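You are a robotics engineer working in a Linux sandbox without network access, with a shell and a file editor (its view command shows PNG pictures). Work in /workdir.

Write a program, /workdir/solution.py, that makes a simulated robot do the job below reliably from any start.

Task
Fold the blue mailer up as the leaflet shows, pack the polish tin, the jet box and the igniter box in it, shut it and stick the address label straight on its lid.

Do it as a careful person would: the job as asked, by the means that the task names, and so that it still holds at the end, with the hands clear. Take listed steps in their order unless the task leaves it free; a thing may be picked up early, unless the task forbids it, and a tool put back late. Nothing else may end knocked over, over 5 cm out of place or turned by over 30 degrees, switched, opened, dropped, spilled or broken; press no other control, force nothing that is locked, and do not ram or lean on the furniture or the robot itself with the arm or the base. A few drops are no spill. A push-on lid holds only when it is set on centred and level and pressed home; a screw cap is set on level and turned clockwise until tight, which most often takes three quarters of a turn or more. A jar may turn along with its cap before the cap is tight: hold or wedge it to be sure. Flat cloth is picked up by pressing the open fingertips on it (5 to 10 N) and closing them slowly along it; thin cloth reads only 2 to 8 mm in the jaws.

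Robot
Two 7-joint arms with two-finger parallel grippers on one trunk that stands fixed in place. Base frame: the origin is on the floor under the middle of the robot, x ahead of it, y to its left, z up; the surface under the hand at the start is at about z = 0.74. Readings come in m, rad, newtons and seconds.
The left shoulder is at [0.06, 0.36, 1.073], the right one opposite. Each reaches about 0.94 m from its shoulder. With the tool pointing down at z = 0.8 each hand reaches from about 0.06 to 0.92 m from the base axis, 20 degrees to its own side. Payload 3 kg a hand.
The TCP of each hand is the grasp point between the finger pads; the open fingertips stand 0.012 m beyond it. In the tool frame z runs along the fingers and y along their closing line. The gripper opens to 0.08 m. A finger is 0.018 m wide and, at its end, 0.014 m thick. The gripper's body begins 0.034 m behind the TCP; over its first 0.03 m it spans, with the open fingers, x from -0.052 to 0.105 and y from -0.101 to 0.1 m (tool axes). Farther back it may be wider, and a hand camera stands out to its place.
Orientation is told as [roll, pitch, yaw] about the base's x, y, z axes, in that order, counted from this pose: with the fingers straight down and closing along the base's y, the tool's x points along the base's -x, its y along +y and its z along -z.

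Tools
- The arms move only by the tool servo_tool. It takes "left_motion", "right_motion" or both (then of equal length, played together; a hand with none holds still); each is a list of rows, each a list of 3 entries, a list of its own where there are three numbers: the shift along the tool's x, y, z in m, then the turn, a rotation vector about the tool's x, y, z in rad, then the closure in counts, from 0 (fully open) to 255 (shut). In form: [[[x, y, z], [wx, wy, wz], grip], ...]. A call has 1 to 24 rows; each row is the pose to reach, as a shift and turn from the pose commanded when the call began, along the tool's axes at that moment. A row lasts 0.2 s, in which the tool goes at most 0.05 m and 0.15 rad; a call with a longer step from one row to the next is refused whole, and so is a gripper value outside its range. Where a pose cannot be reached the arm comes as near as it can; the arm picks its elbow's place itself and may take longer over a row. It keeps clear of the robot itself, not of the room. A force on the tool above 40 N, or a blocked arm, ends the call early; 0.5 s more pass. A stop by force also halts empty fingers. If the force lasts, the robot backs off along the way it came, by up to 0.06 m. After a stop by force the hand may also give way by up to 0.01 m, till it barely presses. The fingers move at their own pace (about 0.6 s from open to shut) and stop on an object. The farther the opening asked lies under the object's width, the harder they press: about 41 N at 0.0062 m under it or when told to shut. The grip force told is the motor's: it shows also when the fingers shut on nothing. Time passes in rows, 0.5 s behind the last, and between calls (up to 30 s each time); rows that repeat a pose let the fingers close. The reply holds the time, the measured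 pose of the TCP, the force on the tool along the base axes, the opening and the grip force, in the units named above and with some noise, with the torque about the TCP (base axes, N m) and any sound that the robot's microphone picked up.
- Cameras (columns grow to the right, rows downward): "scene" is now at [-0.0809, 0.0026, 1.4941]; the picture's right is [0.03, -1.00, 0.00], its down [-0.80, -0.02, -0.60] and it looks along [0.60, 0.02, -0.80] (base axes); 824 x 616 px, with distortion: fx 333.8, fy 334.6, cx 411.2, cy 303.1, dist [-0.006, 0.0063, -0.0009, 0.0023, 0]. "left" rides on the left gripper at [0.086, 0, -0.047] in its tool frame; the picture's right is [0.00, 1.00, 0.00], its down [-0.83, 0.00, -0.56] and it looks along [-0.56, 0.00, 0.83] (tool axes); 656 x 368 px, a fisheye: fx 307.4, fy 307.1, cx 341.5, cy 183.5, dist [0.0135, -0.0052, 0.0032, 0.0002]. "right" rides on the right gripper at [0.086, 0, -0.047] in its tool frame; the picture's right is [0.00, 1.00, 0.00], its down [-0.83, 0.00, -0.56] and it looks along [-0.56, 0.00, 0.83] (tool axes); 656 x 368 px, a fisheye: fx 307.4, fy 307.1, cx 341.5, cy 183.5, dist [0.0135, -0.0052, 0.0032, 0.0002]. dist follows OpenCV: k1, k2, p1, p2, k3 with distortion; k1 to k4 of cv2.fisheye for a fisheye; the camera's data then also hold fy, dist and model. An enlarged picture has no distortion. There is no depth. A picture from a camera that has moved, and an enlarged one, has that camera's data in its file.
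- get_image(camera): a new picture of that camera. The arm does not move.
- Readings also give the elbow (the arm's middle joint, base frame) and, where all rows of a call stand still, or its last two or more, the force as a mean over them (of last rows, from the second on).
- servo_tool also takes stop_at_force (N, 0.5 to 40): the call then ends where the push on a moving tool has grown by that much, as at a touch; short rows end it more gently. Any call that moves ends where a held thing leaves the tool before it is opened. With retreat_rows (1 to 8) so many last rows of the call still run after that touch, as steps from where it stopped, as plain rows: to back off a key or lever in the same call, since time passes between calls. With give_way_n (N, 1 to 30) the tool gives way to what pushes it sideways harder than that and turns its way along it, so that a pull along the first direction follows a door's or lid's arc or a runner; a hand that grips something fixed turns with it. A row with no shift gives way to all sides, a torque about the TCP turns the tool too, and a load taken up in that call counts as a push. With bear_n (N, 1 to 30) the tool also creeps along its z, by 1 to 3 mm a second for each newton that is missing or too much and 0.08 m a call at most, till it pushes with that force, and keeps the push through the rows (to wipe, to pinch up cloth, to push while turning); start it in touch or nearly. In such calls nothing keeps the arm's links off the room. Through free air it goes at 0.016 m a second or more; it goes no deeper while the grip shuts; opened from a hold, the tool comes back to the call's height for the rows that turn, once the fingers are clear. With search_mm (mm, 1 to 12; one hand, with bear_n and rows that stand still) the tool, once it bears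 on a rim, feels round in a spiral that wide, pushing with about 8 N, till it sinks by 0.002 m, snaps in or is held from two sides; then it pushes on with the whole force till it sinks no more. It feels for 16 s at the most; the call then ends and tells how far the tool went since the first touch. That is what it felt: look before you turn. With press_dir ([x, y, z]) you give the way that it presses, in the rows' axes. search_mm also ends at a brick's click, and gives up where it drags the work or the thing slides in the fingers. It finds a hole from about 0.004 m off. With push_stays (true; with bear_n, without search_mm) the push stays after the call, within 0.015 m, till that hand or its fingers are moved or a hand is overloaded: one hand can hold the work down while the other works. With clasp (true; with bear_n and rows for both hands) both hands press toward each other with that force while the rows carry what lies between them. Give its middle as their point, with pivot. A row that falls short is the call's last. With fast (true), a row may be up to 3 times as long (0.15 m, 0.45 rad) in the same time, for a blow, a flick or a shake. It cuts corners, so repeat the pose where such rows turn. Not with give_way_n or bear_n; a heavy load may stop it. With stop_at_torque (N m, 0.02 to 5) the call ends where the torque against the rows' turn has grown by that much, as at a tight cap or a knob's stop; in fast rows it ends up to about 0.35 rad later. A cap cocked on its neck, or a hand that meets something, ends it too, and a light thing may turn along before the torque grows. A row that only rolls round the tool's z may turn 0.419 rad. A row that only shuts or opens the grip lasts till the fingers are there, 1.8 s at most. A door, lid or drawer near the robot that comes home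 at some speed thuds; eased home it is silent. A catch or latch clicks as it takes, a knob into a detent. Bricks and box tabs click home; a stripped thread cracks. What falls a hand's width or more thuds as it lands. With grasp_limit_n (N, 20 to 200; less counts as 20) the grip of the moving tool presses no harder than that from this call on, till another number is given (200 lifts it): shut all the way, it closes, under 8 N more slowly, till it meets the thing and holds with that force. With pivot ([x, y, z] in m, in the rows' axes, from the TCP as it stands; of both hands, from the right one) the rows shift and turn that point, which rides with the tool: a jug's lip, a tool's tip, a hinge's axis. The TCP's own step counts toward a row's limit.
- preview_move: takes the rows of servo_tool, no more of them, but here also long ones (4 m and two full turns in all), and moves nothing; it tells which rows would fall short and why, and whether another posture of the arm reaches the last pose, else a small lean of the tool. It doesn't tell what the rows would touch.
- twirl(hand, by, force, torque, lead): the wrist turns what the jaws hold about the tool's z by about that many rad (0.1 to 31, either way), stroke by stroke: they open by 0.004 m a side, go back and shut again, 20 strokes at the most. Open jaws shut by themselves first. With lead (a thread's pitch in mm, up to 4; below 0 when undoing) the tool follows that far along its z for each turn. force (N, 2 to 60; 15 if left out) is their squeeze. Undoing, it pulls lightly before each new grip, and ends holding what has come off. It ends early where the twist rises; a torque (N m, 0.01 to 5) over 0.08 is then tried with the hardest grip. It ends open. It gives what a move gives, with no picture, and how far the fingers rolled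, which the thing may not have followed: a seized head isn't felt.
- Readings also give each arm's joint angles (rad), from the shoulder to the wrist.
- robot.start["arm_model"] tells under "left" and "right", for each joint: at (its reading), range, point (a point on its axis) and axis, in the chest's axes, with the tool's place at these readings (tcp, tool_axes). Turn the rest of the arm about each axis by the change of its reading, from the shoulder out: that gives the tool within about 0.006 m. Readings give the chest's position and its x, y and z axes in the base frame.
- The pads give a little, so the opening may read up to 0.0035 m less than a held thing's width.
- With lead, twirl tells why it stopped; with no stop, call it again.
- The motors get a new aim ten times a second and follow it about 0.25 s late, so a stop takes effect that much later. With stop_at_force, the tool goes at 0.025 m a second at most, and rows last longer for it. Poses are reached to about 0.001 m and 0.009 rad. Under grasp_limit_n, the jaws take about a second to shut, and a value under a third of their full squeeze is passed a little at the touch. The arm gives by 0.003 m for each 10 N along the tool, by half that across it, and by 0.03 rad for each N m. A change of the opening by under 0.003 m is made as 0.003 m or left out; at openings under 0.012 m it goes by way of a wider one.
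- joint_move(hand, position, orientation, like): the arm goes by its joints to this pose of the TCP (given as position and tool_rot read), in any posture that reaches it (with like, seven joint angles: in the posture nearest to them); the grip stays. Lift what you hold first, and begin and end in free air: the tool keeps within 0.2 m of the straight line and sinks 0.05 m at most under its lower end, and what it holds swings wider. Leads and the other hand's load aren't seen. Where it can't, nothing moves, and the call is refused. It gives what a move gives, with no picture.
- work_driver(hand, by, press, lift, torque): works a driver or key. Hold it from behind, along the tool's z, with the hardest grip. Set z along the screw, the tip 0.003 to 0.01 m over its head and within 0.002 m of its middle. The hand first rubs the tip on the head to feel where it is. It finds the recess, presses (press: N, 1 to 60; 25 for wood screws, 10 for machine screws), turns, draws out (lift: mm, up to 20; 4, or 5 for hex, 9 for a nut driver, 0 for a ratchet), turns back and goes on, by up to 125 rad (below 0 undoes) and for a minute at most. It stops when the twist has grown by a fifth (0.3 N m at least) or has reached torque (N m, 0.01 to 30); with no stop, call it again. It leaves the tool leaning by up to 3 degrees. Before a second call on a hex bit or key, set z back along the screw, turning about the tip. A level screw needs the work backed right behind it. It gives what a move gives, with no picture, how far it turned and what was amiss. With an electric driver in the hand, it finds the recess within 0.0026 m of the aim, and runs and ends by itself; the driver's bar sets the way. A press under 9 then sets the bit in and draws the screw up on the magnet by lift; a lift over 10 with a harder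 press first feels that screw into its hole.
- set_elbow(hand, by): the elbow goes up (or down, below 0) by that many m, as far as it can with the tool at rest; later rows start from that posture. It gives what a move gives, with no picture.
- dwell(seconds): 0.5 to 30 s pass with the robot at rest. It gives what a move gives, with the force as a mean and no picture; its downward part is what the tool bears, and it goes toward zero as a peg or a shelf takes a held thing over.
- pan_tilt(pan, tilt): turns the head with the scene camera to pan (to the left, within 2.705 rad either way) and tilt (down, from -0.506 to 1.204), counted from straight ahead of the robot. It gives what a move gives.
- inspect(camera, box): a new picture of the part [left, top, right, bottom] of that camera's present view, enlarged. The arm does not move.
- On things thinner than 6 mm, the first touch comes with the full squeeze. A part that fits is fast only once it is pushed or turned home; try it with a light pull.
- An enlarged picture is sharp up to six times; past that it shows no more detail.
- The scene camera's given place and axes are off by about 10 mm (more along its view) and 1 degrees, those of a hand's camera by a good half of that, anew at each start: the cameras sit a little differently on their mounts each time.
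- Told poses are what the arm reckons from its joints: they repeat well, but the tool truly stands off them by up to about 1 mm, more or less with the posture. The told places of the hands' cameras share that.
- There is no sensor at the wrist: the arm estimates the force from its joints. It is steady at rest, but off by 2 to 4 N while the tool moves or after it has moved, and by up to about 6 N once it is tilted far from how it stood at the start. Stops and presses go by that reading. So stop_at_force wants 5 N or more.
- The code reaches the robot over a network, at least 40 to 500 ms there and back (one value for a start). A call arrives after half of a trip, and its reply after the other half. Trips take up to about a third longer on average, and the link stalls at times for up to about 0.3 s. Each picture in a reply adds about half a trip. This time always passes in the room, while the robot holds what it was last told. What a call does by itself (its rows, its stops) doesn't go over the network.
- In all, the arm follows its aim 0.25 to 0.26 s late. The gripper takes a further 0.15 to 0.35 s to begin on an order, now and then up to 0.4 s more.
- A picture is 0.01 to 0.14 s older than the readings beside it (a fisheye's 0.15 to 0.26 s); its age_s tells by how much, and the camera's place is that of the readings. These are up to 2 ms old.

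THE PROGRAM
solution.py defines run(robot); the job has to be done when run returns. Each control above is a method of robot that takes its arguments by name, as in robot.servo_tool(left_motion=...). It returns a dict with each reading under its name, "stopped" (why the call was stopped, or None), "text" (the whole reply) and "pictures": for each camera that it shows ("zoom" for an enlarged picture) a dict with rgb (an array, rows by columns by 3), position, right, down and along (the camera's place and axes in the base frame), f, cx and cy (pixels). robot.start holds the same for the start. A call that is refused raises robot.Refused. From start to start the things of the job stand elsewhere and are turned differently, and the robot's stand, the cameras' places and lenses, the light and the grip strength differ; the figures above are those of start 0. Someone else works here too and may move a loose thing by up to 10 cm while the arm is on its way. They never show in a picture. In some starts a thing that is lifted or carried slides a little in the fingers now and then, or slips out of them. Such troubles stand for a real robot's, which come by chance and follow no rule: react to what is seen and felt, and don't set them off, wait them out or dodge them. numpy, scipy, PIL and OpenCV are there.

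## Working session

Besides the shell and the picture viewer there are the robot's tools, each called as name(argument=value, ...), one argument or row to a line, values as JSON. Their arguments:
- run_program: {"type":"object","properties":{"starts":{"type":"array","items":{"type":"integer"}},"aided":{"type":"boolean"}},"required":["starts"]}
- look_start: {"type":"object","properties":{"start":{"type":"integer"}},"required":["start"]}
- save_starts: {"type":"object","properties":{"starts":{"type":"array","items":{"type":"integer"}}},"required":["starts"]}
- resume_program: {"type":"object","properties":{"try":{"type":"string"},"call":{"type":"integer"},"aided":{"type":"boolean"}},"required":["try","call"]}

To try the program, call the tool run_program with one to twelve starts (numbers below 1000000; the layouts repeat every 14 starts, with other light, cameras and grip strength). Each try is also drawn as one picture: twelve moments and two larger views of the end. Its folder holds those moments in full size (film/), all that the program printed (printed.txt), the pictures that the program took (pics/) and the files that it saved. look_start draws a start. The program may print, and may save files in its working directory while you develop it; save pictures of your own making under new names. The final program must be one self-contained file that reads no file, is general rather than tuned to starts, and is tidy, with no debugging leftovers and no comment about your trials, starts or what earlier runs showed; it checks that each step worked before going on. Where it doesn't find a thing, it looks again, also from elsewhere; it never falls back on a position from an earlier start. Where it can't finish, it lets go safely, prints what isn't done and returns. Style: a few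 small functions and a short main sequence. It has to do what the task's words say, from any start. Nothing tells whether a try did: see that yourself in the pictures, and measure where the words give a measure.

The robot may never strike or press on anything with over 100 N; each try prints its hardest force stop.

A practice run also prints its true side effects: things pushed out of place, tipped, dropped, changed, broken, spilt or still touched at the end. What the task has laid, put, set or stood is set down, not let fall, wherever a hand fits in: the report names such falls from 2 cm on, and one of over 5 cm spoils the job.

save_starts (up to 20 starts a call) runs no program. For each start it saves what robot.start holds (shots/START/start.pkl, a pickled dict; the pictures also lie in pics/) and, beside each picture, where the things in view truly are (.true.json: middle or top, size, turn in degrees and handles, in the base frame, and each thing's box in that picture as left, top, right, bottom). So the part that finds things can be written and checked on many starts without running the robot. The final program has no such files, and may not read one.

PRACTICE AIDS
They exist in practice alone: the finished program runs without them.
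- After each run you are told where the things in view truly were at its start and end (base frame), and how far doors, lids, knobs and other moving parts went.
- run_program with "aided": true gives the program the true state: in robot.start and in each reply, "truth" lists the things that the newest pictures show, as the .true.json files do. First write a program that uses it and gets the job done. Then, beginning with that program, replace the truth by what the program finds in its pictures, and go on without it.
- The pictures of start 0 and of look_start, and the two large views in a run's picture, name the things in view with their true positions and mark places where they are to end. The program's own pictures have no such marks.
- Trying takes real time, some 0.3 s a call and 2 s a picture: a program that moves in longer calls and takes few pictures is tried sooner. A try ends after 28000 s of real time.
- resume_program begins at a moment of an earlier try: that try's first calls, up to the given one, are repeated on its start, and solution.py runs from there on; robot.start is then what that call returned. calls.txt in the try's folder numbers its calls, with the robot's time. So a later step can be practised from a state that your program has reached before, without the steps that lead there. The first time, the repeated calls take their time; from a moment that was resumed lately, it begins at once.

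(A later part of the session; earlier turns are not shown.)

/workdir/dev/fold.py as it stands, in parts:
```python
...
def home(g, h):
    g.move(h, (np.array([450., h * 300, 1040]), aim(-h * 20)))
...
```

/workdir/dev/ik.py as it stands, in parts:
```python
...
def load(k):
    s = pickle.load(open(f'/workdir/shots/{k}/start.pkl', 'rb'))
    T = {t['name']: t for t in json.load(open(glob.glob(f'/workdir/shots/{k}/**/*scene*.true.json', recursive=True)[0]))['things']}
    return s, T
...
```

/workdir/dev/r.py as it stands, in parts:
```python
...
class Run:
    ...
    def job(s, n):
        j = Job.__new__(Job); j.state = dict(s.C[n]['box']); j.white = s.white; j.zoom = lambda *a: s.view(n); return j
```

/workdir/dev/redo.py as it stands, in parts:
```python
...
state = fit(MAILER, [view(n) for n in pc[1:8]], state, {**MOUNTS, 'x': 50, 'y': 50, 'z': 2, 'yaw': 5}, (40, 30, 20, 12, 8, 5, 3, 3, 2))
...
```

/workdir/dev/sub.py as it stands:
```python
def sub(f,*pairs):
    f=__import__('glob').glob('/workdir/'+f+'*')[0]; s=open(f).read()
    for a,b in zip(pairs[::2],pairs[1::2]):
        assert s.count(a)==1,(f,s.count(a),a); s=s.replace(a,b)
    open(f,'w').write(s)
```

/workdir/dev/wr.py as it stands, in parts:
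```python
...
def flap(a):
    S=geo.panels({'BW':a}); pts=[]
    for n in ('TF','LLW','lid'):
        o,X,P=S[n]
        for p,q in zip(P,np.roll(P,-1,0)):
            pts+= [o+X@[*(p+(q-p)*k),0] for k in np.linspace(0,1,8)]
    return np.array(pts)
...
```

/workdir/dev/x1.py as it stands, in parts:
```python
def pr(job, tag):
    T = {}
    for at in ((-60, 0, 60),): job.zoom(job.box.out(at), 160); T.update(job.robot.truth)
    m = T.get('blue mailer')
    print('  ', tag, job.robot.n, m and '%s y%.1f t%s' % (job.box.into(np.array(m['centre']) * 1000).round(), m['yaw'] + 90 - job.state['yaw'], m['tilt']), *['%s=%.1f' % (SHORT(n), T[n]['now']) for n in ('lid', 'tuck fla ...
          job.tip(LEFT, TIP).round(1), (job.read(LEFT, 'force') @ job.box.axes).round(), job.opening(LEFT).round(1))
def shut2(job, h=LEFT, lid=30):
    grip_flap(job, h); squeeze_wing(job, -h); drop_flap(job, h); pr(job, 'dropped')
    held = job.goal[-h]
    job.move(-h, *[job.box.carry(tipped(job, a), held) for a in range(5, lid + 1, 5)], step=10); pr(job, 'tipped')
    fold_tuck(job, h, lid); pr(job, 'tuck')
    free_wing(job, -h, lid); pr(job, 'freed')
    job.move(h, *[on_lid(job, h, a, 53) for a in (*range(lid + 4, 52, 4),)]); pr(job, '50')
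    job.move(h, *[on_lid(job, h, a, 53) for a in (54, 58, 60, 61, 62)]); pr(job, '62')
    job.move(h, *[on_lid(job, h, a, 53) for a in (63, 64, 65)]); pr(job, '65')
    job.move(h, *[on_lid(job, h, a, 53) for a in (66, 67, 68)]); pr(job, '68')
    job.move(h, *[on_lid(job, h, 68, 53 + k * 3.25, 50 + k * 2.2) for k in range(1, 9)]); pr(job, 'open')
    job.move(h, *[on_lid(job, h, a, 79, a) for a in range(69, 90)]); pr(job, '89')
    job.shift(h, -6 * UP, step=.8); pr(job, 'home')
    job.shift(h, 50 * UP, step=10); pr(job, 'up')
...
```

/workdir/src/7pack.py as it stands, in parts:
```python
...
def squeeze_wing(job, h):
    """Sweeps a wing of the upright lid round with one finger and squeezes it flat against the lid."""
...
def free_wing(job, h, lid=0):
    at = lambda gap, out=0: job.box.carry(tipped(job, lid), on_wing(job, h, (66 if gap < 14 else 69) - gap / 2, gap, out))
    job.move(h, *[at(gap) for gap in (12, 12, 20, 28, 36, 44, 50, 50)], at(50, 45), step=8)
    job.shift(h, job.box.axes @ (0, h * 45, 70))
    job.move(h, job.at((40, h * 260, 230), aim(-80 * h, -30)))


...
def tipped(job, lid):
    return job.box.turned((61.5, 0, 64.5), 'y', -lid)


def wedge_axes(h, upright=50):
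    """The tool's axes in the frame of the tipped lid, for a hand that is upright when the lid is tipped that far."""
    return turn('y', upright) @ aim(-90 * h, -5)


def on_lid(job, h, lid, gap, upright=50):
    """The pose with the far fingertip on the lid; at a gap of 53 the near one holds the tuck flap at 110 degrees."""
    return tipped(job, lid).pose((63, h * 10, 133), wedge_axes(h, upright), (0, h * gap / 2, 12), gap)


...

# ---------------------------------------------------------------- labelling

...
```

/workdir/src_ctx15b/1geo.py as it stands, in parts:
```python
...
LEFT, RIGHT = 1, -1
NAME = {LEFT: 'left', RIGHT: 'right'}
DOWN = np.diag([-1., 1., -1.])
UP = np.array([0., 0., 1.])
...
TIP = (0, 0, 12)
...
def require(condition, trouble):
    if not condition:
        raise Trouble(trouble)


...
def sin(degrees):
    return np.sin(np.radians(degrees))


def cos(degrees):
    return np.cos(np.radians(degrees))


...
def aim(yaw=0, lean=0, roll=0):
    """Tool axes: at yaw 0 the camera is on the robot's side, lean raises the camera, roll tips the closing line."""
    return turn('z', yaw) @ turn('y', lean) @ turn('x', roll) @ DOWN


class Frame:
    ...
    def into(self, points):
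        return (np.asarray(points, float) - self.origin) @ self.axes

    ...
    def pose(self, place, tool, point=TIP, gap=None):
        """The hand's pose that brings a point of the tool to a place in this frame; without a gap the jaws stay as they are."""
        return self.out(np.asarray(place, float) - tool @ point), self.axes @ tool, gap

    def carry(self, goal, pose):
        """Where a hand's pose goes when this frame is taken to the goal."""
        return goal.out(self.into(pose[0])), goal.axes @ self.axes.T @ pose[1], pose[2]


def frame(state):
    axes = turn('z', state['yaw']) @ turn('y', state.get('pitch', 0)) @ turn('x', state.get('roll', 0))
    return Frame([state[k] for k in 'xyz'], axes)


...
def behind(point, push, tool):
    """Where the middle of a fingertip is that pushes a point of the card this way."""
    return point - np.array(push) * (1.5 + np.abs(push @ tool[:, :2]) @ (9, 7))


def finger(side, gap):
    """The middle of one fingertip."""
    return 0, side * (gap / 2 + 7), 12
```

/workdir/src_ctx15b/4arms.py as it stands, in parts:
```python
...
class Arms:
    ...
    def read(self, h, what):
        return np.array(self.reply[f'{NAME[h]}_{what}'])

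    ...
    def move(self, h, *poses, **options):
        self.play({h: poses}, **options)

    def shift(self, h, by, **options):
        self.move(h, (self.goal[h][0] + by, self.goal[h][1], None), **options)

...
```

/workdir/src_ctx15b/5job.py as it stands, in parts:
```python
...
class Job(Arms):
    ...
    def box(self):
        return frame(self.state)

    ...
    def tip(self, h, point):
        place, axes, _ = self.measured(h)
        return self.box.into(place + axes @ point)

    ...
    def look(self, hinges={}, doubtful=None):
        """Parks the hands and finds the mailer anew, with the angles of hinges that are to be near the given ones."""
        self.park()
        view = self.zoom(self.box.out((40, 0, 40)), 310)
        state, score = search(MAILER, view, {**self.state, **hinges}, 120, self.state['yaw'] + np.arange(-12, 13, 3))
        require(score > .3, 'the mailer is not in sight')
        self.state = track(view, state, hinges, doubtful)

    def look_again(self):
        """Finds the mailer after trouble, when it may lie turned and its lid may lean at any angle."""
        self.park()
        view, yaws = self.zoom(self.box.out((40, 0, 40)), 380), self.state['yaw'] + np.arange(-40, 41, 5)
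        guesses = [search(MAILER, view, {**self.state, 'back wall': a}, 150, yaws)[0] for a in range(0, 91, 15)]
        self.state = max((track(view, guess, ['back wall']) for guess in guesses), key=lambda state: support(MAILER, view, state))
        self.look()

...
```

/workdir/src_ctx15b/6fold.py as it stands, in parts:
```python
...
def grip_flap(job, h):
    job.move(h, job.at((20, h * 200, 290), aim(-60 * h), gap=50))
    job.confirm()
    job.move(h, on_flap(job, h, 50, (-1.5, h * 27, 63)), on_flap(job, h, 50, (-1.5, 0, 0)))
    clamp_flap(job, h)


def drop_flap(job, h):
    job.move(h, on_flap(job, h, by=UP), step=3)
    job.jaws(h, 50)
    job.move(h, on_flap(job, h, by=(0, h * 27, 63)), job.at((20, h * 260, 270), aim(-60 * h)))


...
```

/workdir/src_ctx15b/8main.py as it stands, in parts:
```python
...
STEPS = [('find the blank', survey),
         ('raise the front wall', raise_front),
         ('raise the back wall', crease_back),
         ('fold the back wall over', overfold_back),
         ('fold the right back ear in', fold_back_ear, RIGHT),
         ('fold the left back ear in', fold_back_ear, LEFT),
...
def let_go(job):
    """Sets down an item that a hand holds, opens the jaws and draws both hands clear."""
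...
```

resume_program(
  try="136_start80",
  call=337,
  aided=true,
)

```text
start 80: the program ran to its end; ended at 837 s after 40 calls; force stops 0; side effects: none; picture: runs/137_start80/film.png
truly, at the start (base frame, m): blue mailer middle [0.418, 0.077, 0.741], turned -91.0 degrees; polish tin middle [0.56, 0.431, 0.757], turned -85.0 degrees; blue mailer inside top [0.422, 0.077, 0.743], turned -91.0 degrees; jet box middle [0.376, 0.385, 0.757], turned -150.0 degrees; igniter box middle [0.48, 0.424, 0.757], turned -89.0 degrees; address label middle [0.504, -0.324, 0.815], turned -58.0 degrees; blue mailer right lid wing middle [0.602, -0.035, 0.741], turned to 0.0 degrees (shut 90.0, open 0.0); blue mailer lid middle [0.602, 0.075, 0.741], turned to -0.0 degrees (shut 90.0, open 0.0); blue mailer tuck flap middle [0.69, 0.074, 0.741], turned to -0.0 degrees (shut 90.0, open 0.0); blue mailer right back ear middle [0.508, -0.046, 0.741], turned to 0.0 degrees (shut 90.0, open 0.0); blue mailer back wall middle [0.511, 0.076, 0.741], turned to -0.0 degrees (shut 90.0, open 0.0); spares board middle [0.488, 0.425, 0.744], turned -85.0 degrees; blue mailer left inner wall middle [0.419, 0.276, 0.741], turned to 0.0 degrees (shut 90.0, open 0.0); mailer leaflet middle [0.928, 0.056, 0.873], turned -99.0 degrees; blue mailer left lid wing middle [0.604, 0.186, 0.741], turned to 0.0 degrees (shut 90.0, open 0.0); blue mailer left wall top middle [0.419, 0.242, 0.741], turned to 0.0 degrees (shut 90.0, open 0.0)
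truly, at the end (base frame, m): blue mailer middle [0.499, 0.038, 0.741], turned -88.0 degrees; polish tin middle [0.495, 0.079, 0.751], turned -53.0 degrees; blue mailer inside top [0.503, 0.038, 0.743], turned -88.0 degrees; jet box middle [0.498, -0.009, 0.751], turned -177.0 degrees; igniter box middle [0.498, 0.033, 0.751], turned 2.0 degrees; address label middle [0.504, -0.324, 0.815], turned -58.0 degrees; blue mailer lid middle [0.5, 0.038, 0.802], turned to 91.2 degrees (shut 90.0, open 0.0); blue mailer front wall middle [0.437, 0.036, 0.773], turned to 89.3 degrees (shut 90.0, open 0.0); blue mailer tuck flap middle [0.441, 0.036, 0.772], turned to 88.4 degrees (shut 90.0, open 0.0); blue mailer left wall top middle [0.496, 0.133, 0.805], turned to 88.1 degrees (shut 90.0, open 0.0); blue mailer left lid wing middle [0.497, 0.122, 0.779], turned to 96.4 degrees (shut 90.0, open 0.0); blue mailer left front ear middle [0.461, 0.132, 0.772], turned to 89.5 degrees (shut 90.0, open 0.0); blue mailer right wall top middle [0.503, -0.057, 0.805], turned to 87.8 degrees (shut 90.0, open 0.0); blue mailer left inner wall middle [0.496, 0.129, 0.774], turned to 91.3 degrees (shut 90.0, open 0.0); blue mailer right lid wing middle [0.503, -0.044, 0.779], turned to 103.2 degrees (shut 90.0, open 0.0); blue mailer left outer wall middle [0.496, 0.136, 0.773], turned to 89.6 degrees (shut 90.0, open 0.0)
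truly, parts that move: blue mailer right lid wing turns from 90 (shut) to 0 (open) degrees: 0 at the start, 0 to 172 on the way, 103.2 at the end; blue mailer lid turns from 90 (shut) to 0 (open) degrees: -0 at the start, -0.6 to 91.2 on the way, 91.2 at the end; blue mailer tuck flap turns from 90 (shut) to 0 (open) degrees: -0 at the start, -2 to 109.1 on the way, 88.4 at the end; blue mailer right back ear turns from 90 (shut) to 0 (open) degrees: 0 at the start, 0 to 171.2 on the way, 89.6 at the end; blue mailer back wall turns from 90 (shut) to 0 (open) degrees: -0 at the start, -0 to 91.2 on the way, 91.2 at the end; blue mailer left inner wall turns from 90 (shut) to 0 (open) degrees: 0 at the start, 0 to 109.1 on the way, 91.3 at the end; blue mailer left lid wing turns from 90 (shut) to 0 (open) degrees: 0 at the start, 0 to 172 on the way, 96.4 at the end; blue mailer left wall top turns from 90 (shut) to 0 (open) degrees: 0 at the start, -0.4 to 97.6 on the way, 88.1 at the end
 #16@337   dropped 350 [3. 2. 0.] y-2.0 t0 lid=-0.3 TF=0.3 BW=90.1 LW=96.5 RW=172.0 [ 20.  259.6 269.8] [ 0. -1.  1.] 50.4
   tipped 352 [4. 2. 1.] y-2.0 t1 lid=27.7 TF=0.3 BW=91.2 FW=89.5 RW=172.0 [ 20.  259.4 269.7] [ 0. -1.  0.] 50.4
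   tuck 357 [1. 0. 0.] y-1.0 t0 lid=28.0 TF=106.4 LW=96.5 RW=172.0 [  3.4   9.8 135.9] [-1.  1.  8.] 52.4
   freed 361 [1. 0. 0.] y-1.0 t0 lid=28.2 TF=106.9 BW=91.2 FW=89.6 LW=96.5 RW=103.4 [  3.9   9.5 135.7] [0. 1. 6.] 52.4
   50 363 [2. 0. 0.] y-1.0 t0 lid=48.4 TF=108.9 BW=91.2 FW=89.6 LW=96.5 RW=103.3 [-16.1  10.  110.4] [ 0. -0.  3.] 52.4
   62 365 [3. 0. 0.] y-1.0 t0 lid=60.5 TF=106.7 BW=91.2 FW=89.6 LW=96.5 RW=103.3 [-24.2   9.9  93. ] [0. 1. 3.] 52.8
   65 367 [3. 0. 0.] y-1.0 t0 lid=63.6 TF=106.7 BW=91.2 FW=89.6 LW=96.5 RW=103.3 [-25.4  10.   88.5] [-0.  0.  2.] 52.6
   68 369 [4. 0. 0.] y-1.0 t0 lid=66.7 TF=105.5 FW=89.6 LW=96.5 RW=103.3 [-26.7  10.3  84. ] [-1. -0.  2.] 52.4
   open 371 [3. 0. 0.] y-1.0 t0 lid=67.3 TF=103.4 FW=89.4 LW=96.4 RW=103.2 [-40.8  10.   91.1] [ 2. -1.  1.] 79.4
   89 373 [3. 0. 0.] y-1.0 t0 lid=87.0 TF=92.5 FW=89.3 LW=96.4 RW=103.2 [-46.1   9.8  67.6] [0. 0. 3.] 79.2
   home 375 [3. 0. 0.] y-1.0 t0 lid=91.2 TF=88.4 FW=89.3 LW=96.4 RW=103.2 [-46.1   9.9  62.3] [-0.  1.  5.] 79.2
   up 377 [3. 0. 0.] y-1.0 t0 lid=91.2 TF=88.4 FW=89.3 LW=96.4 RW=103.2 [-46.2  10.2 110.6] [2. 1. 0.] 79.4
The mailer is folded, packed, shut and labelled.
```

```bash
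cd /workdir && python3 - <<'E'
import glob, pickle, numpy as np
exec(open('/workdir/dev/v.py').read())
o = []
for d in sorted(glob.glob('runs/13[015]_*')):
    L = pickle.load(open(d + '/log.pkl', 'rb')); cs = [c for c in L['calls'] if c['where'] and c['where'][0].startswith('shut') and c['hands'] == ['l']]
    c = cs[-2]; B = frame(c['box']); R = Rotation.from_euler('xyz', c['left_tool_rot']).as_matrix() @ DOWN
    o.append('%.1f/%.0f' % (B.into(np.array(c['left_position']) * 1000 + R @ TIP)[2], c['left_force'][2]))
print(*o)
E
sed -i 's/\b53\b/G/g; 1i G = 48' dev/x1.py && sed -i "s/fold_tuck(job, h, lid); pr/fold_tuck(job, h, lid); job.move(h, *[on_lid(job, h, lid, G)] * 2); pr/; s/G + k \* 3.25/G + k * (79 - G) \/ 8/" dev/x1.py && ./build resume=136_start80:16 upto=16 extra=dev/x1.py
```

```text
63.3/8 65.0/7 63.3/9 63.4/6 62.8/8 63.6/8 63.3/6 64.3/4 63.7/4 63.7/10 62.8/8 63.1/8 63.7/6 64.3/9 64.9/5 64.8/10 63.2/6 64.2/8 63.0/7 64.6/8 63.1/7 64.2/8 63.0/8 64.0/9 65.0/11 64.5/7 63.8/6 62.9/4 63.8/9 63.3/9 64.2/7 64.2/8
resume 136_start80 call 337
```

resume_program(
  try="136_start80",
  call=337,
  aided=true,
)

```text
start 80: the program ran to its end; ended at 837 s after 41 calls; force stops 0; side effects: none; picture: runs/138_start80/film.png
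truly, at the start (base frame, m): blue mailer middle [0.418, 0.077, 0.741], turned -91.0 degrees; polish tin middle [0.56, 0.431, 0.757], turned -85.0 degrees; blue mailer inside top [0.422, 0.077, 0.743], turned -91.0 degrees; jet box middle [0.376, 0.385, 0.757], turned -150.0 degrees; igniter box middle [0.48, 0.424, 0.757], turned -89.0 degrees; address label middle [0.504, -0.324, 0.815], turned -58.0 degrees; blue mailer right lid wing middle [0.602, -0.035, 0.741], turned to 0.0 degrees (shut 90.0, open 0.0); blue mailer lid middle [0.602, 0.075, 0.741], turned to -0.0 degrees (shut 90.0, open 0.0); blue mailer tuck flap middle [0.69, 0.074, 0.741], turned to -0.0 degrees (shut 90.0, open 0.0); blue mailer right back ear middle [0.508, -0.046, 0.741], turned to 0.0 degrees (shut 90.0, open 0.0); blue mailer back wall middle [0.511, 0.076, 0.741], turned to -0.0 degrees (shut 90.0, open 0.0); spares board middle [0.488, 0.425, 0.744], turned -85.0 degrees; blue mailer left inner wall middle [0.419, 0.276, 0.741], turned to 0.0 degrees (shut 90.0, open 0.0); mailer leaflet middle [0.928, 0.056, 0.873], turned -99.0 degrees; blue mailer left lid wing middle [0.604, 0.186, 0.741], turned to 0.0 degrees (shut 90.0, open 0.0); blue mailer left wall top middle [0.419, 0.242, 0.741], turned to 0.0 degrees (shut 90.0, open 0.0)
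truly, at the end (base frame, m): blue mailer middle [0.493, 0.038, 0.741], turned -87.0 degrees; polish tin middle [0.489, 0.079, 0.751], turned -53.0 degrees; blue mailer inside top [0.497, 0.038, 0.743], turned -87.0 degrees; jet box middle [0.493, -0.01, 0.751], turned -175.0 degrees; igniter box middle [0.492, 0.032, 0.751], turned 3.0 degrees; address label middle [0.504, -0.324, 0.815], turned -58.0 degrees; blue mailer lid middle [0.494, 0.038, 0.802], turned to 91.3 degrees (shut 90.0, open 0.0); blue mailer front wall middle [0.431, 0.035, 0.773], turned to 89.3 degrees (shut 90.0, open 0.0); blue mailer tuck flap middle [0.435, 0.035, 0.772], turned to 88.2 degrees (shut 90.0, open 0.0); blue mailer left wall top middle [0.488, 0.133, 0.805], turned to 88.1 degrees (shut 90.0, open 0.0); blue mailer left lid wing middle [0.489, 0.123, 0.779], turned to 95.1 degrees (shut 90.0, open 0.0); blue mailer left front ear middle [0.454, 0.131, 0.772], turned to 89.5 degrees (shut 90.0, open 0.0); blue mailer right wall top middle [0.498, -0.057, 0.805], turned to 87.9 degrees (shut 90.0, open 0.0); blue mailer left inner wall middle [0.488, 0.129, 0.774], turned to 91.3 degrees (shut 90.0, open 0.0); blue mailer right lid wing middle [0.498, -0.043, 0.779], turned to 103.2 degrees (shut 90.0, open 0.0); blue mailer left outer wall middle [0.488, 0.136, 0.773], turned to 89.6 degrees (shut 90.0, open 0.0)
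truly, parts that move: blue mailer right lid wing turns from 90 (shut) to 0 (open) degrees: 0 at the start, 0 to 172 on the way, 103.2 at the end; blue mailer lid turns from 90 (shut) to 0 (open) degrees: -0 at the start, -0.4 to 91.3 on the way, 91.3 at the end; blue mailer tuck flap turns from 90 (shut) to 0 (open) degrees: -0 at the start, -0.6 to 117.1 on the way, 88.2 at the end; blue mailer right back ear turns from 90 (shut) to 0 (open) degrees: 0 at the start, 0 to 0 on the way, 0 at the end; blue mailer back wall turns from 90 (shut) to 0 (open) degrees: -0 at the start, -0 to 91.2 on the way, 90.9 at the end; blue mailer left inner wall turns from 90 (shut) to 0 (open) degrees: 0 at the start, 0 to 91.3 on the way, 91.3 at the end; blue mailer left lid wing turns from 90 (shut) to 0 (open) degrees: 0 at the start, 0 to 96.6 on the way, 95.1 at the end; blue mailer left wall top turns from 90 (shut) to 0 (open) degrees: 0 at the start, 0 to 88.2 on the way, 88.1 at the end
 #16@337   dropped 350 [3. 2. 1.] y-2.0 t0 lid=-0.3 TF=0.3 BW=90.1 FW=89.5 LW=96.5 RW=172.0 [ 19.6 260.2 270.1] [ 0. -0.  1.] 50.4
   tipped 352 [4. 1. 1.] y-3.0 t0 lid=27.8 TF=0.3 BW=91.2 FW=89.5 LW=96.5 RW=172.0 [ 19.8 260.  270.1] [0. 0. 0.] 50.4
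   tuck 358 [1. 0. 0.] y-1.0 t0 lid=27.8 TF=117.1 BW=91.2 LW=95.1 RW=172.0 [  6.8   9.7 133.3] [0. 1. 4.] 48.0
   freed 362 [1. 0. 0.] y-1.0 t0 lid=27.8 TF=116.5 BW=91.2 FW=89.6 LW=95.1 RW=119.0 [  6.4   9.7 133.4] [-0.  1.  6.] 48.2
   50 364 [2. 0. 0.] y-1.0 t0 lid=48.0 TF=115.9 BW=91.2 FW=89.6 LW=95.1 RW=116.0 [-13.8   9.6 110.4] [2. 0. 4.] 48.2
   62 366 [3. 0. 0.] y-1.0 t0 lid=60.0 TF=114.7 BW=91.2 FW=89.6 LW=95.1 RW=103.3 [-21.8   9.9  94. ] [-0.  0.  2.] 48.2
   65 368 [3. 0. 0.] y-1.0 t0 lid=63.1 TF=114.5 BW=91.2 FW=89.6 LW=95.1 RW=103.3 [-22.9   9.7  89.5] [-1. -0.  4.] 48.2
   68 370 [3. 0. 0.] y-1.0 t0 lid=66.4 TF=114.2 BW=91.2 FW=89.6 LW=95.1 RW=103.3 [-24.2  10.   84.5] [-1. -0.  2.] 48.2
   open 372 [-3.  0.  0.] y0.0 t0 lid=64.1 TF=103.3 FW=88.8 LW=95.1 RW=103.2 [-40.5   9.8  92.1] [2. 1. 3.] 79.6
   89 374 [-3.  0.  0.] y0.0 t0 lid=86.7 TF=92.8 FW=89.2 LW=95.1 RW=103.2 [-46.6   9.5  67.8] [-0.  0.  3.] 79.4
   home 376 [-3.  0.  0.] y0.0 t0 lid=91.3 TF=88.3 BW=90.9 FW=89.3 LW=95.1 RW=103.2 [-46.1   9.8  62.8] [-2.  1.  5.] 79.2
   up 378 [-3.  0.  0.] y0.0 t0 lid=91.3 TF=88.2 FW=89.3 LW=95.1 RW=103.2 [-46.3  10.  110.7] [1. 1. 0.] 79.4
The mailer is folded, packed, shut and labelled.
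```

```bash
cd /workdir && cp -r src src_ctx15c && cat > dev/e.py <<'E'
exec(open('dev/sub.py').read())
s = open('src/7pack.py').read(); a = s.index('def on_lid'); b = s.index('# ---------------------------------------------------------------- labelling')
s = s[:a] + '''def on_lid(job, h, lid, gap=49, upright=50):
    """The pose with the far fingertip on the lid; at the least gap the near one holds the tuck flap at 115 degrees."""
    return tipped(job, lid).pose((63, h * 10, 133), wedge_axes(h, upright), (0, h * gap / 2, 12), gap)


def fold_tuck(job, h, lid, start):
    """Sweeps the tuck flap in from an angle with the near finger, then brings the far one down on the lid."""
    def at(a, by=(0, 0, 0)):
        card = (61.5, h * 10, 184.1) + np.interp(a, [start, 100], [45, 35]) * np.array([-sin(a), 0, cos(a)])
        return tipped(job, lid).pose(behind(card, (-cos(a), 0, -sin(a)), wedge_axes(h)) + by, wedge_axes(h), finger(-h, 78), 78)
    job.move(h, at(start, (35, 0, 40)), at(start))
    job.move(h, *[at(a) for a in range(start + 10, 101, 10)], step=10)
    job.move(h, *[on_lid(job, h, lid, gap) for gap in (62, 57, 53, 49, 49)], step=10)


def tip_lid(job, h, lid):
    """One hand folds the second wing and tips the lid by it, so that the other can fold the tuck flap."""
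    grip_flap(job, h)
    squeeze_wing(job, -h)
    drop_flap(job, h)
    held = job.goal[-h]
    job.move(-h, *[job.box.carry(tipped(job, a), held) for a in range(5, lid + 1, 5)], step=10)
    fold_tuck(job, h, lid, -10)
    free_wing(job, -h, lid)


def shut(job, h=LEFT):
    """Steers the tuck flap in behind the front wall and presses the lid home. A lid that misses springs half open."""
    lid = job.state.get('lid', 30)
    if 'lid' in job.state:
        job.move(h, job.at((-20, h * 150, 230), aim(-90 * h), gap=78))
        fold_tuck(job, h, lid, 30)
    else:
        tip_lid(job, h, lid)
    job.state.update({f'{NAME[-h]} wing': 100, 'tuck flap': 53, 'lid': 50})
    job.move(h, *[on_lid(job, h, a) for a in (*range(lid + 4, 60, 4), *range(60, 71))])
    job.move(h, *[on_lid(job, h, 70, 49 + k * 3.3, 50 + k * 2.2) for k in np.repeat(range(1, 10), 2)],
             *[on_lid(job, h, a, 79, a) for a in range(71, 90)])
    job.shift(h, -6 * UP, step=.8)
    height = job.tip(h, TIP)[2]
    job.shift(h, 50 * UP, step=10)
    require(height < 66.5, 'the lid did not go home')
    job.state.update({'tuck flap': 89, 'lid': 91})
    job.look()


''' + s[b:]
open('src/7pack.py', 'w').write(s)
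E
python3 dev/e.py; sed -n '/^def pr/,/opening(LEFT)/p' dev/x1.py > dev/x2.py; cat >> dev/x2.py <<'E'
_ft = fold_tuck
def fold_tuck(job, h, lid, start): pr(job, 'before'); _ft(job, h, lid, start); pr(job, 'tuck')
def again(job, h=LEFT):
    pr(job, 'failed'); job.gap[h] = 79; job.shift(h, 50 * UP, step=10); pr(job, 'up')
    job.state.update({'right wing': 100, 'tuck flap': 53, 'lid': 50}); let_go(job); job.look_again(); shut(job); pr(job, 'end')
STEPS[16] = ('l', again)
E
python3 - <<'E'
import pickle; f = '/workdir/runs/136_start80/log.pkl'; L = pickle.load(open(f, 'rb')); L['steps'][0]['call'] = 360; pickle.dump(L, open(f, 'wb'))
E
./build resume=136_start80:16 upto=16 extra=dev/x2.py
```

```text
resume 136_start80 call 360
```

```bash
cd /workdir; cat src/7pack.py; cat dev/x2.py; cat src/8main.py
```

```text
# ---------------------------------------------------------------- packing

LOOSE = {'x': 10, 'y': 10, 'z': 8, 'yaw': 10, 'pitch': 6, 'roll': 6}


def find(job, h, names):
    """Searches the table from the head, and for what is missed there with a hand's camera."""
    view, found = job.zoom(job.box.out((60, 0, 0)), 620), {}
    for name in names:
        state = spot(job, name, view)
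        state = state and spot(job, name, job.zoom(frame(state).origin, 170), state)
        for v in (300, 420, 120):
            state = state or spot(job, name, view_from_above(job, h, (40, h * v), 20, 400))
        require(state, f'the {name} is not in sight')
        found[name] = state
    return found


def grip_axes(name, items):
    """The tool's axes that keep the fingers off the other items, leaning out where the item lies near the shoulder."""
    (length, width), centre = THINGS[name][1:3], frame(items[name]).origin
    others = np.vstack([outline(other, state) for other, state in items.items() if other != name] + [np.zeros(3)]) - centre

    def cost(yaw):
        clearance = (np.abs(others @ turn('z', yaw))[:, :2] - (9, width + 22)).max(1).min()
        return 20 * max(8 - clearance, 0) + abs(yaw + 30)
    yaw = (items[name]['yaw'] + 135) % 180 - 135 if length > width else min(range(-120, 60, 10), key=cost)
    out = (centre - (60, 360, 0)) * (1, 1, 0)
    lean = np.clip((345 - np.linalg.norm(out)) / 4, 0, 14)
    return Rotation.from_rotvec(np.cross(out, UP) / np.linalg.norm(out) * -np.radians(lean)).as_matrix() @ aim(yaw)


def approach(job, h, name, items):
    """Comes over an item and measures its place with two cameras, again if it turns out to lie elsewhere."""
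    for _ in range(4):
        before, tool = frame(items[name]).origin, grip_axes(name, items)
        job.move(h, *[(before - 100 * tool[:, 2], tool, 2 * THINGS[name].width + 12)] * 2)
        views = [job.picture(NAME[h]), job.zoom(before, 170)]
        state = spot(job, name, views[0], items[name]) or spot(job, name, views[1], items[name])
        require(state, f'the {name} is gone')
        items[name] = fit(state['shape'], views, state, LOOSE, (10, 6, 4, 3, 3))
        if np.linalg.norm(frame(items[name]).origin - before) < 20:
            return
    raise Trouble(f'the {name} does not lie still')


def pick(job, h, name):
    items = find(job, h, [item for item in ITEMS if item in job.loose])
    approach(job, h, name, items)
    tool, place = grip_axes(name, items), frame(items[name]).out((0, 0, -8.5)) - 1.5 * UP
    at = lambda z: (place + z * UP - tool @ TIP, tool, None)
    job.move(h, at(60), at(30), at(20))
    job.move(h, at(0), step=.9, stop_at_force=7)
    if job.reply['stopped']:
        job.shift(h, 2 * UP)
    job.jaws(h, 0)
    require(12 < job.opening(h) < 2 * THINGS[name].width + 4.5, f'the {name} is not in the jaws')


def put_in(job, h, name):
    """Carries the item low to the mailer, lifts it over the wall and sets it down, unless it slips out on the way."""
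    (v, roll, _), start = ITEMS[name], job.tip(h, TIP)
    overhang, rolled = max(start[2] - 19, 0), aim(0, 0, roll)
    at = lambda *place, tool=aim(0): job.at(place + overhang * UP, tool)
    job.shift(h, (45 + overhang - start[2]) * UP, step=15)
    job.move(h, at(-5, start[1], 45), at(-5, 200, 45), step=30)
    require(job.opening(h) > 12, f'the {name} slipped out')
    job.confirm()
    job.move(h, at(-3, 165, 50), at(0, 150, 86), at(0, 42, 86), at(0, 30, 56), at(0, v, 50, tool=rolled), step=30)
    if job.opening(h) > 12:
        job.move(h, at(0, v, 36, tool=rolled), step=20)
        job.move(h, job.at((0, v, 16 if roll else 21.5), rolled), step=1.2, stop_at_force=9)
        job.jaws(h, job.opening(h) + 8)
    job.move(h, at(0, v, 50, tool=rolled), at(0, v, 90), step=25)


def pack(job, name, h=LEFT):
    move_box(job, h, ROOM_PACK, 90)
    pick(job, h, name)
    put_in(job, h, name)
    job.move(h, *[job.at((-10, 0, 150), aim(0), gap=80)] * 4, step=25)
    view = job.picture(NAME[h])
    inside = view.colours(view.project(job.state, job.box.out(ground((5, 0, 20), 84, 2)[20:-20])))
    job.move(h, job.at((-20, 220, 190), aim(0)))
    job.look()
    require((ITEMS[name][2](inside) > 0).mean() > .006, f'the {name} is not in the mailer')
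    job.loose.remove(name)


# ---------------------------------------------------------------- shutting

def on_wing(job, h, u, gap, out=0):
    return job.at((u, h * (63 + out), 146), aim(-90 * h, -72), gap=gap)


def squeeze_wing(job, h):
    """Sweeps a wing of the upright lid round with one finger and squeezes it flat against the lid."""
    tool = aim(-90 * h, -72)

    def at(a, by=(0, 0, 0)):
        card = (61.5, h * 87, 146) + np.interp(a, [0, 90, 140], [42, 40, 36]) * np.array([-sin(a), h * cos(a), 0])
        return job.at(behind(card, (-cos(a), -h * sin(a), 0), tool) + by, tool, finger(-h, 50), 50)
    job.move(h, job.at((70, h * 250, 210), aim(-90 * h, -30), gap=50), at(-12, (0, h * 50, 35)), at(-12))
    job.move(h, *[at(a) for a in range(-6, 141, 8)], step=10)
    job.move(h, *[on_wing(job, h, max(48.3 + gap * .233, 63 - gap / 2), gap) for gap in (44, 38, 32, 26, 20, 14, 14, 8, 8, 8)], step=6)
    job.move(h, *[on_wing(job, h, 61.5, 0)] * 4)
    require(job.holds(h, 5.5), f'the {NAME[h]} wing is not folded flat')


def free_wing(job, h, lid=0):
    at = lambda gap, out=0: job.box.carry(tipped(job, lid), on_wing(job, h, (66 if gap < 14 else 69) - gap / 2, gap, out))
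    job.move(h, *[at(gap) for gap in (12, 12, 20, 28, 36, 44, 50, 50)], at(50, 45), step=8)
    job.shift(h, job.box.axes @ (0, h * 45, 70))
    job.move(h, job.at((40, h * 260, 230), aim(-80 * h, -30)))


def fold_wing(job, h):
    grip_flap(job, -h)
    squeeze_wing(job, h)
    free_wing(job, h)
    drop_flap(job, -h)
    job.state[f'{NAME[h]} wing'] = 97
    job.look()


def tipped(job, lid):
    return job.box.turned((61.5, 0, 64.5), 'y', -lid)


def wedge_axes(h, upright=50):
    """The tool's axes in the frame of the tipped lid, for a hand that is upright when the lid is tipped that far."""
    return turn('y', upright) @ aim(-90 * h, -5)


def on_lid(job, h, lid, gap=49, upright=50):
    """The pose with the far fingertip on the lid; at the least gap the near one holds the tuck flap at 115 degrees."""
    return tipped(job, lid).pose((63, h * 10, 133), wedge_axes(h, upright), (0, h * gap / 2, 12), gap)


def fold_tuck(job, h, lid, start):
    """Sweeps the tuck flap in from an angle with the near finger, then brings the far one down on the lid."""
    def at(a, by=(0, 0, 0)):
        card = (61.5, h * 10, 184.1) + np.interp(a, [start, 100], [45, 35]) * np.array([-sin(a), 0, cos(a)])
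        return tipped(job, lid).pose(behind(card, (-cos(a), 0, -sin(a)), wedge_axes(h)) + by, wedge_axes(h), finger(-h, 78), 78)
    job.move(h, at(start, (35, 0, 40)), at(start))
    job.move(h, *[at(a) for a in range(start + 10, 101, 10)], step=10)
    job.move(h, *[on_lid(job, h, lid, gap) for gap in (62, 57, 53, 49, 49)], step=10)


def tip_lid(job, h, lid):
    """One hand folds the second wing and tips the lid by it, so that the other can fold the tuck flap."""
    grip_flap(job, h)
    squeeze_wing(job, -h)
    drop_flap(job, h)
    held = job.goal[-h]
    job.move(-h, *[job.box.carry(tipped(job, a), held) for a in range(5, lid + 1, 5)], step=10)
    fold_tuck(job, h, lid, -10)
    free_wing(job, -h, lid)


def shut(job, h=LEFT):
    """Steers the tuck flap in behind the front wall and presses the lid home. A lid that misses springs half open."""
    lid = job.state.get('lid', 30)
    if 'lid' in job.state:
        job.move(h, job.at((-20, h * 150, 230), aim(-90 * h), gap=78))
        fold_tuck(job, h, lid, 30)
    else:
        tip_lid(job, h, lid)
    job.state.update({f'{NAME[-h]} wing': 100, 'tuck flap': 53, 'lid': 50})
    job.move(h, *[on_lid(job, h, a) for a in (*range(lid + 4, 60, 4), *range(60, 71))])
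    job.move(h, *[on_lid(job, h, 70, 49 + k * 3.3, 50 + k * 2.2) for k in np.repeat(range(1, 10), 2)],
             *[on_lid(job, h, a, 79, a) for a in range(71, 90)])
    job.shift(h, -6 * UP, step=.8)
    height = job.tip(h, TIP)[2]
    job.shift(h, 50 * UP, step=10)
    require(height < 66.5, 'the lid did not go home')
    job.state.update({'tuck flap': 89, 'lid': 91})
    job.look()


# ---------------------------------------------------------------- labelling

PINCH = turn('y', -40) @ aim(-90, 62)


def measure_label(job, h):
    """The label's frame, as the hand's camera sees it from close above."""
    state = find(job, h, ['label'])['label']
    job.move(h, *[(frame(state).origin + 130 * UP, aim(20, 10), 30)] * 2)
    view = job.picture(NAME[h])
    view.rgb *= 1.25 / np.nanpercentile(view.colours(view.project(state, ground(frame(state).origin, 30, 3)))[..., 0], 75)
    state = fit(LABEL, [view], state, {'x': 10, 'y': 10, 'z': 4, 'yaw': 6}, (16, 12, 8, 6, 4, 3, 3))
    require(support(LABEL, view, state) > .4, 'the label is not where it seemed to be')
    return frame(state)


def on_label(label, u, z, gap):
    return label.pose((u, -16, z), PINCH, (0, -gap / 2, 2), gap)


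def peel_label(job, h):
    """Lifts the label's free end with the lower finger, pinches it and peels it off."""
    label = measure_label(job, h)
    require(np.linalg.norm(job.box.into(label.origin)[:2]) > 110, 'the label is no longer on its feeder')
    at = lambda u, z, gap: on_label(label, u, z, gap)
    job.move(h, label.pose((-20, -20, 135), aim(0, 0, 50)), at(-76, 70, 30), at(-70, 15, 30))
    job.move(h, at(-52, -4, 30), step=8)
    job.move(h, at(-45, 0, 30), at(-43, 10, 30), at(-38, 22, 30), at(-35.5, 26, 30), step=4)
    job.move(h, *[at(-35.5, 26, gap) for gap in (24, 18, 12, 6, 0, 0, 0, 0)])
    job.move(h, at(-28, 45, 0), at(-22, 70, 0), at(-22, 110, 0), step=8)


def lay_label(job, h, label):
    """Lays the hanging label down far end first; the other hand pins that end before the jaws let go."""
    at = lambda u, z, gap=0: on_label(label, u, z, gap)
    tool = aim(90 * h, -25)
    pin = lambda v, z: label.pose((34, -h * v, z), tool, lowest(tool), 0)
    job.move(h, at(-8, 110))
    job.move(h, at(-8, 80), step=10)
    job.move(h, at(-8, 74), at(-18, 63), at(-28, 50), at(-36, 35), step=3)
    job.move(-h, pin(200, 150), pin(90, 90), pin(12, 30))
    job.move(-h, pin(12, 4), step=8)
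    job.move(-h, pin(12, -2), step=1.5)
    job.move(h, at(-40, 26), *[at(-40, 26, gap) for gap in (6, 12, 18, 24, 24, 24)], at(-50, 24, 24), at(-66, 24, 24), step=3)
    job.shift(h, label.axes @ (-25, -60, 70))
    job.shift(h, label.axes @ (60, -110, 50))
    job.shift(-h, 30 * UP)


def dab_label(job, h, label):
    at = lambda u, z: label.pose((u, 0, z), aim(0), gap=30)
    job.move(h, at(40, 25))
    for u in range(40, -41, -16):
        job.move(h, at(u, 6), at(u, 1))
        job.move(h, at(u, -6 + u / 40), step=2)
        job.move(h, at(u, 6))
    job.move(h, at(-40, 60))


def stick_label(job, h=RIGHT):
    peel_label(job, h)
    label = Frame(job.box.out((0, -20, 66)), job.box.axes)
    lay_label(job, h, label)
    dab_label(job, -h, label)
    job.look()
    seen = measure_label(job, h)
    job.park()
    require((np.abs(job.box.into(seen.origin) - (0, -20, 65)) < (13, 20, 6)).all(), 'the label is not in its place on the shut lid')
    require(abs(seen.axes[:, 0] @ job.box.axes[:, 1]) < sin(5), 'the label is not straight')
def pr(job, tag):
    T = {}
    for at in ((-60, 0, 60),): job.zoom(job.box.out(at), 160); T.update(job.robot.truth)
    m = T.get('blue mailer')
    print('  ', tag, job.robot.n, m and '%s y%.1f t%s' % (job.box.into(np.array(m['centre']) * 1000).round(), m['yaw'] + 90 - job.state['yaw'], m['tilt']), *['%s=%.1f' % (SHORT(n), T[n]['now']) for n in ('lid', 'tuck flap', 'back wall', 'front wall', 'left wing', 'right wing') if n in T],
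          job.tip(LEFT, TIP).round(1), (job.read(LEFT, 'force') @ job.box.axes).round(), job.opening(LEFT).round(1))
_ft = fold_tuck
def fold_tuck(job, h, lid, start): pr(job, 'before'); _ft(job, h, lid, start); pr(job, 'tuck')
def again(job, h=LEFT):
    pr(job, 'failed'); job.gap[h] = 79; job.shift(h, 50 * UP, step=10); pr(job, 'up')
    job.state.update({'right wing': 100, 'tuck flap': 53, 'lid': 50}); let_go(job); job.look_again(); shut(job); pr(job, 'end')
STEPS[16] = ('l', again)


# ---------------------------------------------------------------- the job

STEPS = [('find the blank', survey),
         ('raise the front wall', raise_front),
         ('raise the back wall', crease_back),
         ('fold the back wall over', overfold_back),
         ('fold the right back ear in', fold_back_ear, RIGHT),
         ('fold the left back ear in', fold_back_ear, LEFT),
         ('fold the front wall over', overfold_front),
         ('fold the left front ear in', fold_front_ear, LEFT),
         ('fold the right front ear in', fold_front_ear, RIGHT),
         ('fold the left side wall', fold_side, LEFT),
         ('fold the right side wall', fold_side, RIGHT),
         *[(f'pack the {name}', pack, name) for name in ITEMS],
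         ('set the mailer clear of the label feeder', move_box, LEFT, ROOM_SHUT),
         ('fold the left wing in', fold_wing, LEFT),
         ('shut the lid', shut),
         ('stick the label on', stick_label)]


def let_go(job):
    """Sets down an item that a hand holds, opens the jaws and draws both hands clear."""
    for h in sorted(NAME, key=lambda h: -job.goal[h][0][2]):
        with contextlib.suppress(Trouble, job.robot.Refused):
            if job.gap[h] == 0 and job.opening(h) > 20:
                job.shift(h, (TABLE + 15 - job.goal[h][0][2]) * UP, step=5, stop_at_force=8)
            elif job.read(h, 'force')[2] > 5:
                job.let_off(h, job.read(h, 'force')[2] * .35 * UP)
            if job.opening(h) > 1:
                job.jaws(h, min(job.opening(h) + (10 if job.opening(h) > 20 else 35), 80))
            job.shift(h, -70 * job.goal[h][1][:, 2], step=10)
            job.shift(h, (0, h * 30, max(TABLE + 270 - job.goal[h][0][2], 1)))
            job.park(h)


def attempt(job, step, *args):
    """Does a step, and after trouble lets go, looks again and repeats it."""
    for again in range(7):
        try:
            if again and step is not survey:
                job.look_again()
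            step(job, *args)
            return True
        except (Trouble, job.robot.Refused) as trouble:
            print('Trouble:', trouble)
            let_go(job)
    return False


def run(robot):
    job = Job(robot)
    for i, (_, *step) in enumerate(STEPS):
        if not attempt(job, *step):
            print('Not done:', ', '.join(text for text, *_ in STEPS[i:]))
            return
    print('The mailer is folded, packed, shut and labelled.')
```

resume_program(
  try="136_start80",
  call=360,
  aided=true,
)

```text
start 80: the program ran to its end; ended at 877 s after 27 calls; force stops 0; side effects: kit box lid is still touched; picture: runs/139_start80/film.png
truly, at the start (base frame, m): blue mailer middle [0.418, 0.077, 0.741], turned -91.0 degrees; polish tin middle [0.56, 0.431, 0.757], turned -85.0 degrees; blue mailer inside top [0.422, 0.077, 0.743], turned -91.0 degrees; jet box middle [0.376, 0.385, 0.757], turned -150.0 degrees; igniter box middle [0.48, 0.424, 0.757], turned -89.0 degrees; address label middle [0.504, -0.324, 0.815], turned -58.0 degrees; blue mailer right lid wing middle [0.602, -0.035, 0.741], turned to 0.0 degrees (shut 90.0, open 0.0); blue mailer lid middle [0.602, 0.075, 0.741], turned to -0.0 degrees (shut 90.0, open 0.0); blue mailer tuck flap middle [0.69, 0.074, 0.741], turned to -0.0 degrees (shut 90.0, open 0.0); blue mailer right back ear middle [0.508, -0.046, 0.741], turned to 0.0 degrees (shut 90.0, open 0.0); blue mailer back wall middle [0.511, 0.076, 0.741], turned to -0.0 degrees (shut 90.0, open 0.0); spares board middle [0.488, 0.425, 0.744], turned -85.0 degrees; blue mailer left inner wall middle [0.419, 0.276, 0.741], turned to 0.0 degrees (shut 90.0, open 0.0); mailer leaflet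 middle [0.928, 0.056, 0.873], turned -99.0 degrees; blue mailer left lid wing middle [0.604, 0.186, 0.741], turned to 0.0 degrees (shut 90.0, open 0.0); blue mailer left wall top middle [0.419, 0.242, 0.741], turned to 0.0 degrees (shut 90.0, open 0.0)
truly, at the end (base frame, m): blue mailer middle [0.523, 0.037, 0.741], turned -89.0 degrees; polish tin middle [0.519, 0.079, 0.751], turned -54.0 degrees; blue mailer inside top [0.527, 0.037, 0.743], turned -89.0 degrees; jet box middle [0.521, -0.012, 0.751], turned -177.0 degrees; igniter box middle [0.521, 0.031, 0.751], turned 1.0 degrees; address label middle [0.504, -0.324, 0.815], turned -58.0 degrees; blue mailer tuck flap middle [0.449, 0.036, 0.842], turned to 49.8 degrees (shut 90.0, open 0.0); blue mailer lid middle [0.529, 0.037, 0.829], turned to 64.4 degrees (shut 90.0, open 0.0); blue mailer front wall middle [0.462, 0.036, 0.773], turned to 90.9 degrees (shut 90.0, open 0.0); blue mailer left lid wing middle [0.517, 0.121, 0.808], turned to 96.3 degrees (shut 90.0, open 0.0); blue mailer left wall top middle [0.522, 0.132, 0.805], turned to 87.8 degrees (shut 90.0, open 0.0); blue mailer right lid wing middle [0.52, -0.045, 0.809], turned to 103.0 degrees (shut 90.0, open 0.0); blue mailer right wall top middle [0.525, -0.058, 0.805], turned to 87.7 degrees (shut 90.0, open 0.0); blue mailer left inner wall middle [0.522, 0.128, 0.774], turned to 91.5 degrees (shut 90.0, open 0.0); blue mailer left outer wall middle [0.522, 0.135, 0.773], turned to 89.6 degrees (shut 90.0, open 0.0); blue mailer right inner wall middle [0.525, -0.055, 0.774], turned to 91.7 degrees (shut 90.0, open 0.0)
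truly, parts that move: blue mailer right lid wing turns from 90 (shut) to 0 (open) degrees: 0 at the start, 0 to 172 on the way, 103 at the end; blue mailer lid turns from 90 (shut) to 0 (open) degrees: -0 at the start, -0.6 to 87 on the way, 64.4 at the end; blue mailer tuck flap turns from 90 (shut) to 0 (open) degrees: -0 at the start, -0 to 105.1 on the way, 49.8 at the end; blue mailer right back ear turns from 90 (shut) to 0 (open) degrees: 0 at the start, 0 to 0 on the way, 0 at the end; blue mailer back wall turns from 90 (shut) to 0 (open) degrees: -0 at the start, -0 to 91.2 on the way, 90.8 at the end; blue mailer left inner wall turns from 90 (shut) to 0 (open) degrees: 0 at the start, 0 to 91.5 on the way, 91.5 at the end; blue mailer left lid wing turns from 90 (shut) to 0 (open) degrees: 0 at the start, 0 to 96.6 on the way, 96.3 at the end; blue mailer left wall top turns from 90 (shut) to 0 (open) degrees: 0 at the start, 0 to 88.2 on the way, 87.8 at the end
 #16@360   failed 361 [ 1. -1.  0.] y0.0 t0 lid=85.4 TF=55.5 FW=90.0 LW=96.4 RW=103.2 [-46.1   9.4  69.1] [-0.  1.  6.] 78.3
   up 363 [-1. -1.  0.] y0.0 t0 lid=53.6 TF=56.3 FW=90.0 LW=96.4 RW=103.2 [-45.5   9.7 116. ] [ 1. -0. -1.] 78.5
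 (497 37 3) TF=53/61;   before 377 [-2. -0.  0.] y-0.2 t0 lid=50.3 TF=61.2 BW=91.0 FW=90.0 LW=96.4 RW=103.2 [-19.  150.7 227. ] [0. 1. 0.] 78.5
   tuck 381 [24. -2.  0.] y-2.2 t0 lid=60.8 TF=66.9 FW=90.0 LW=96.3 RW=103.1 [-14.6  10.1 107.7] [0. 0. 1.] 49.1
Trouble: the lid did not go home
  at  ERR -26.4 0.1 z0.8 y2.2 lid=50/64
Not done: l, stick the label on
```

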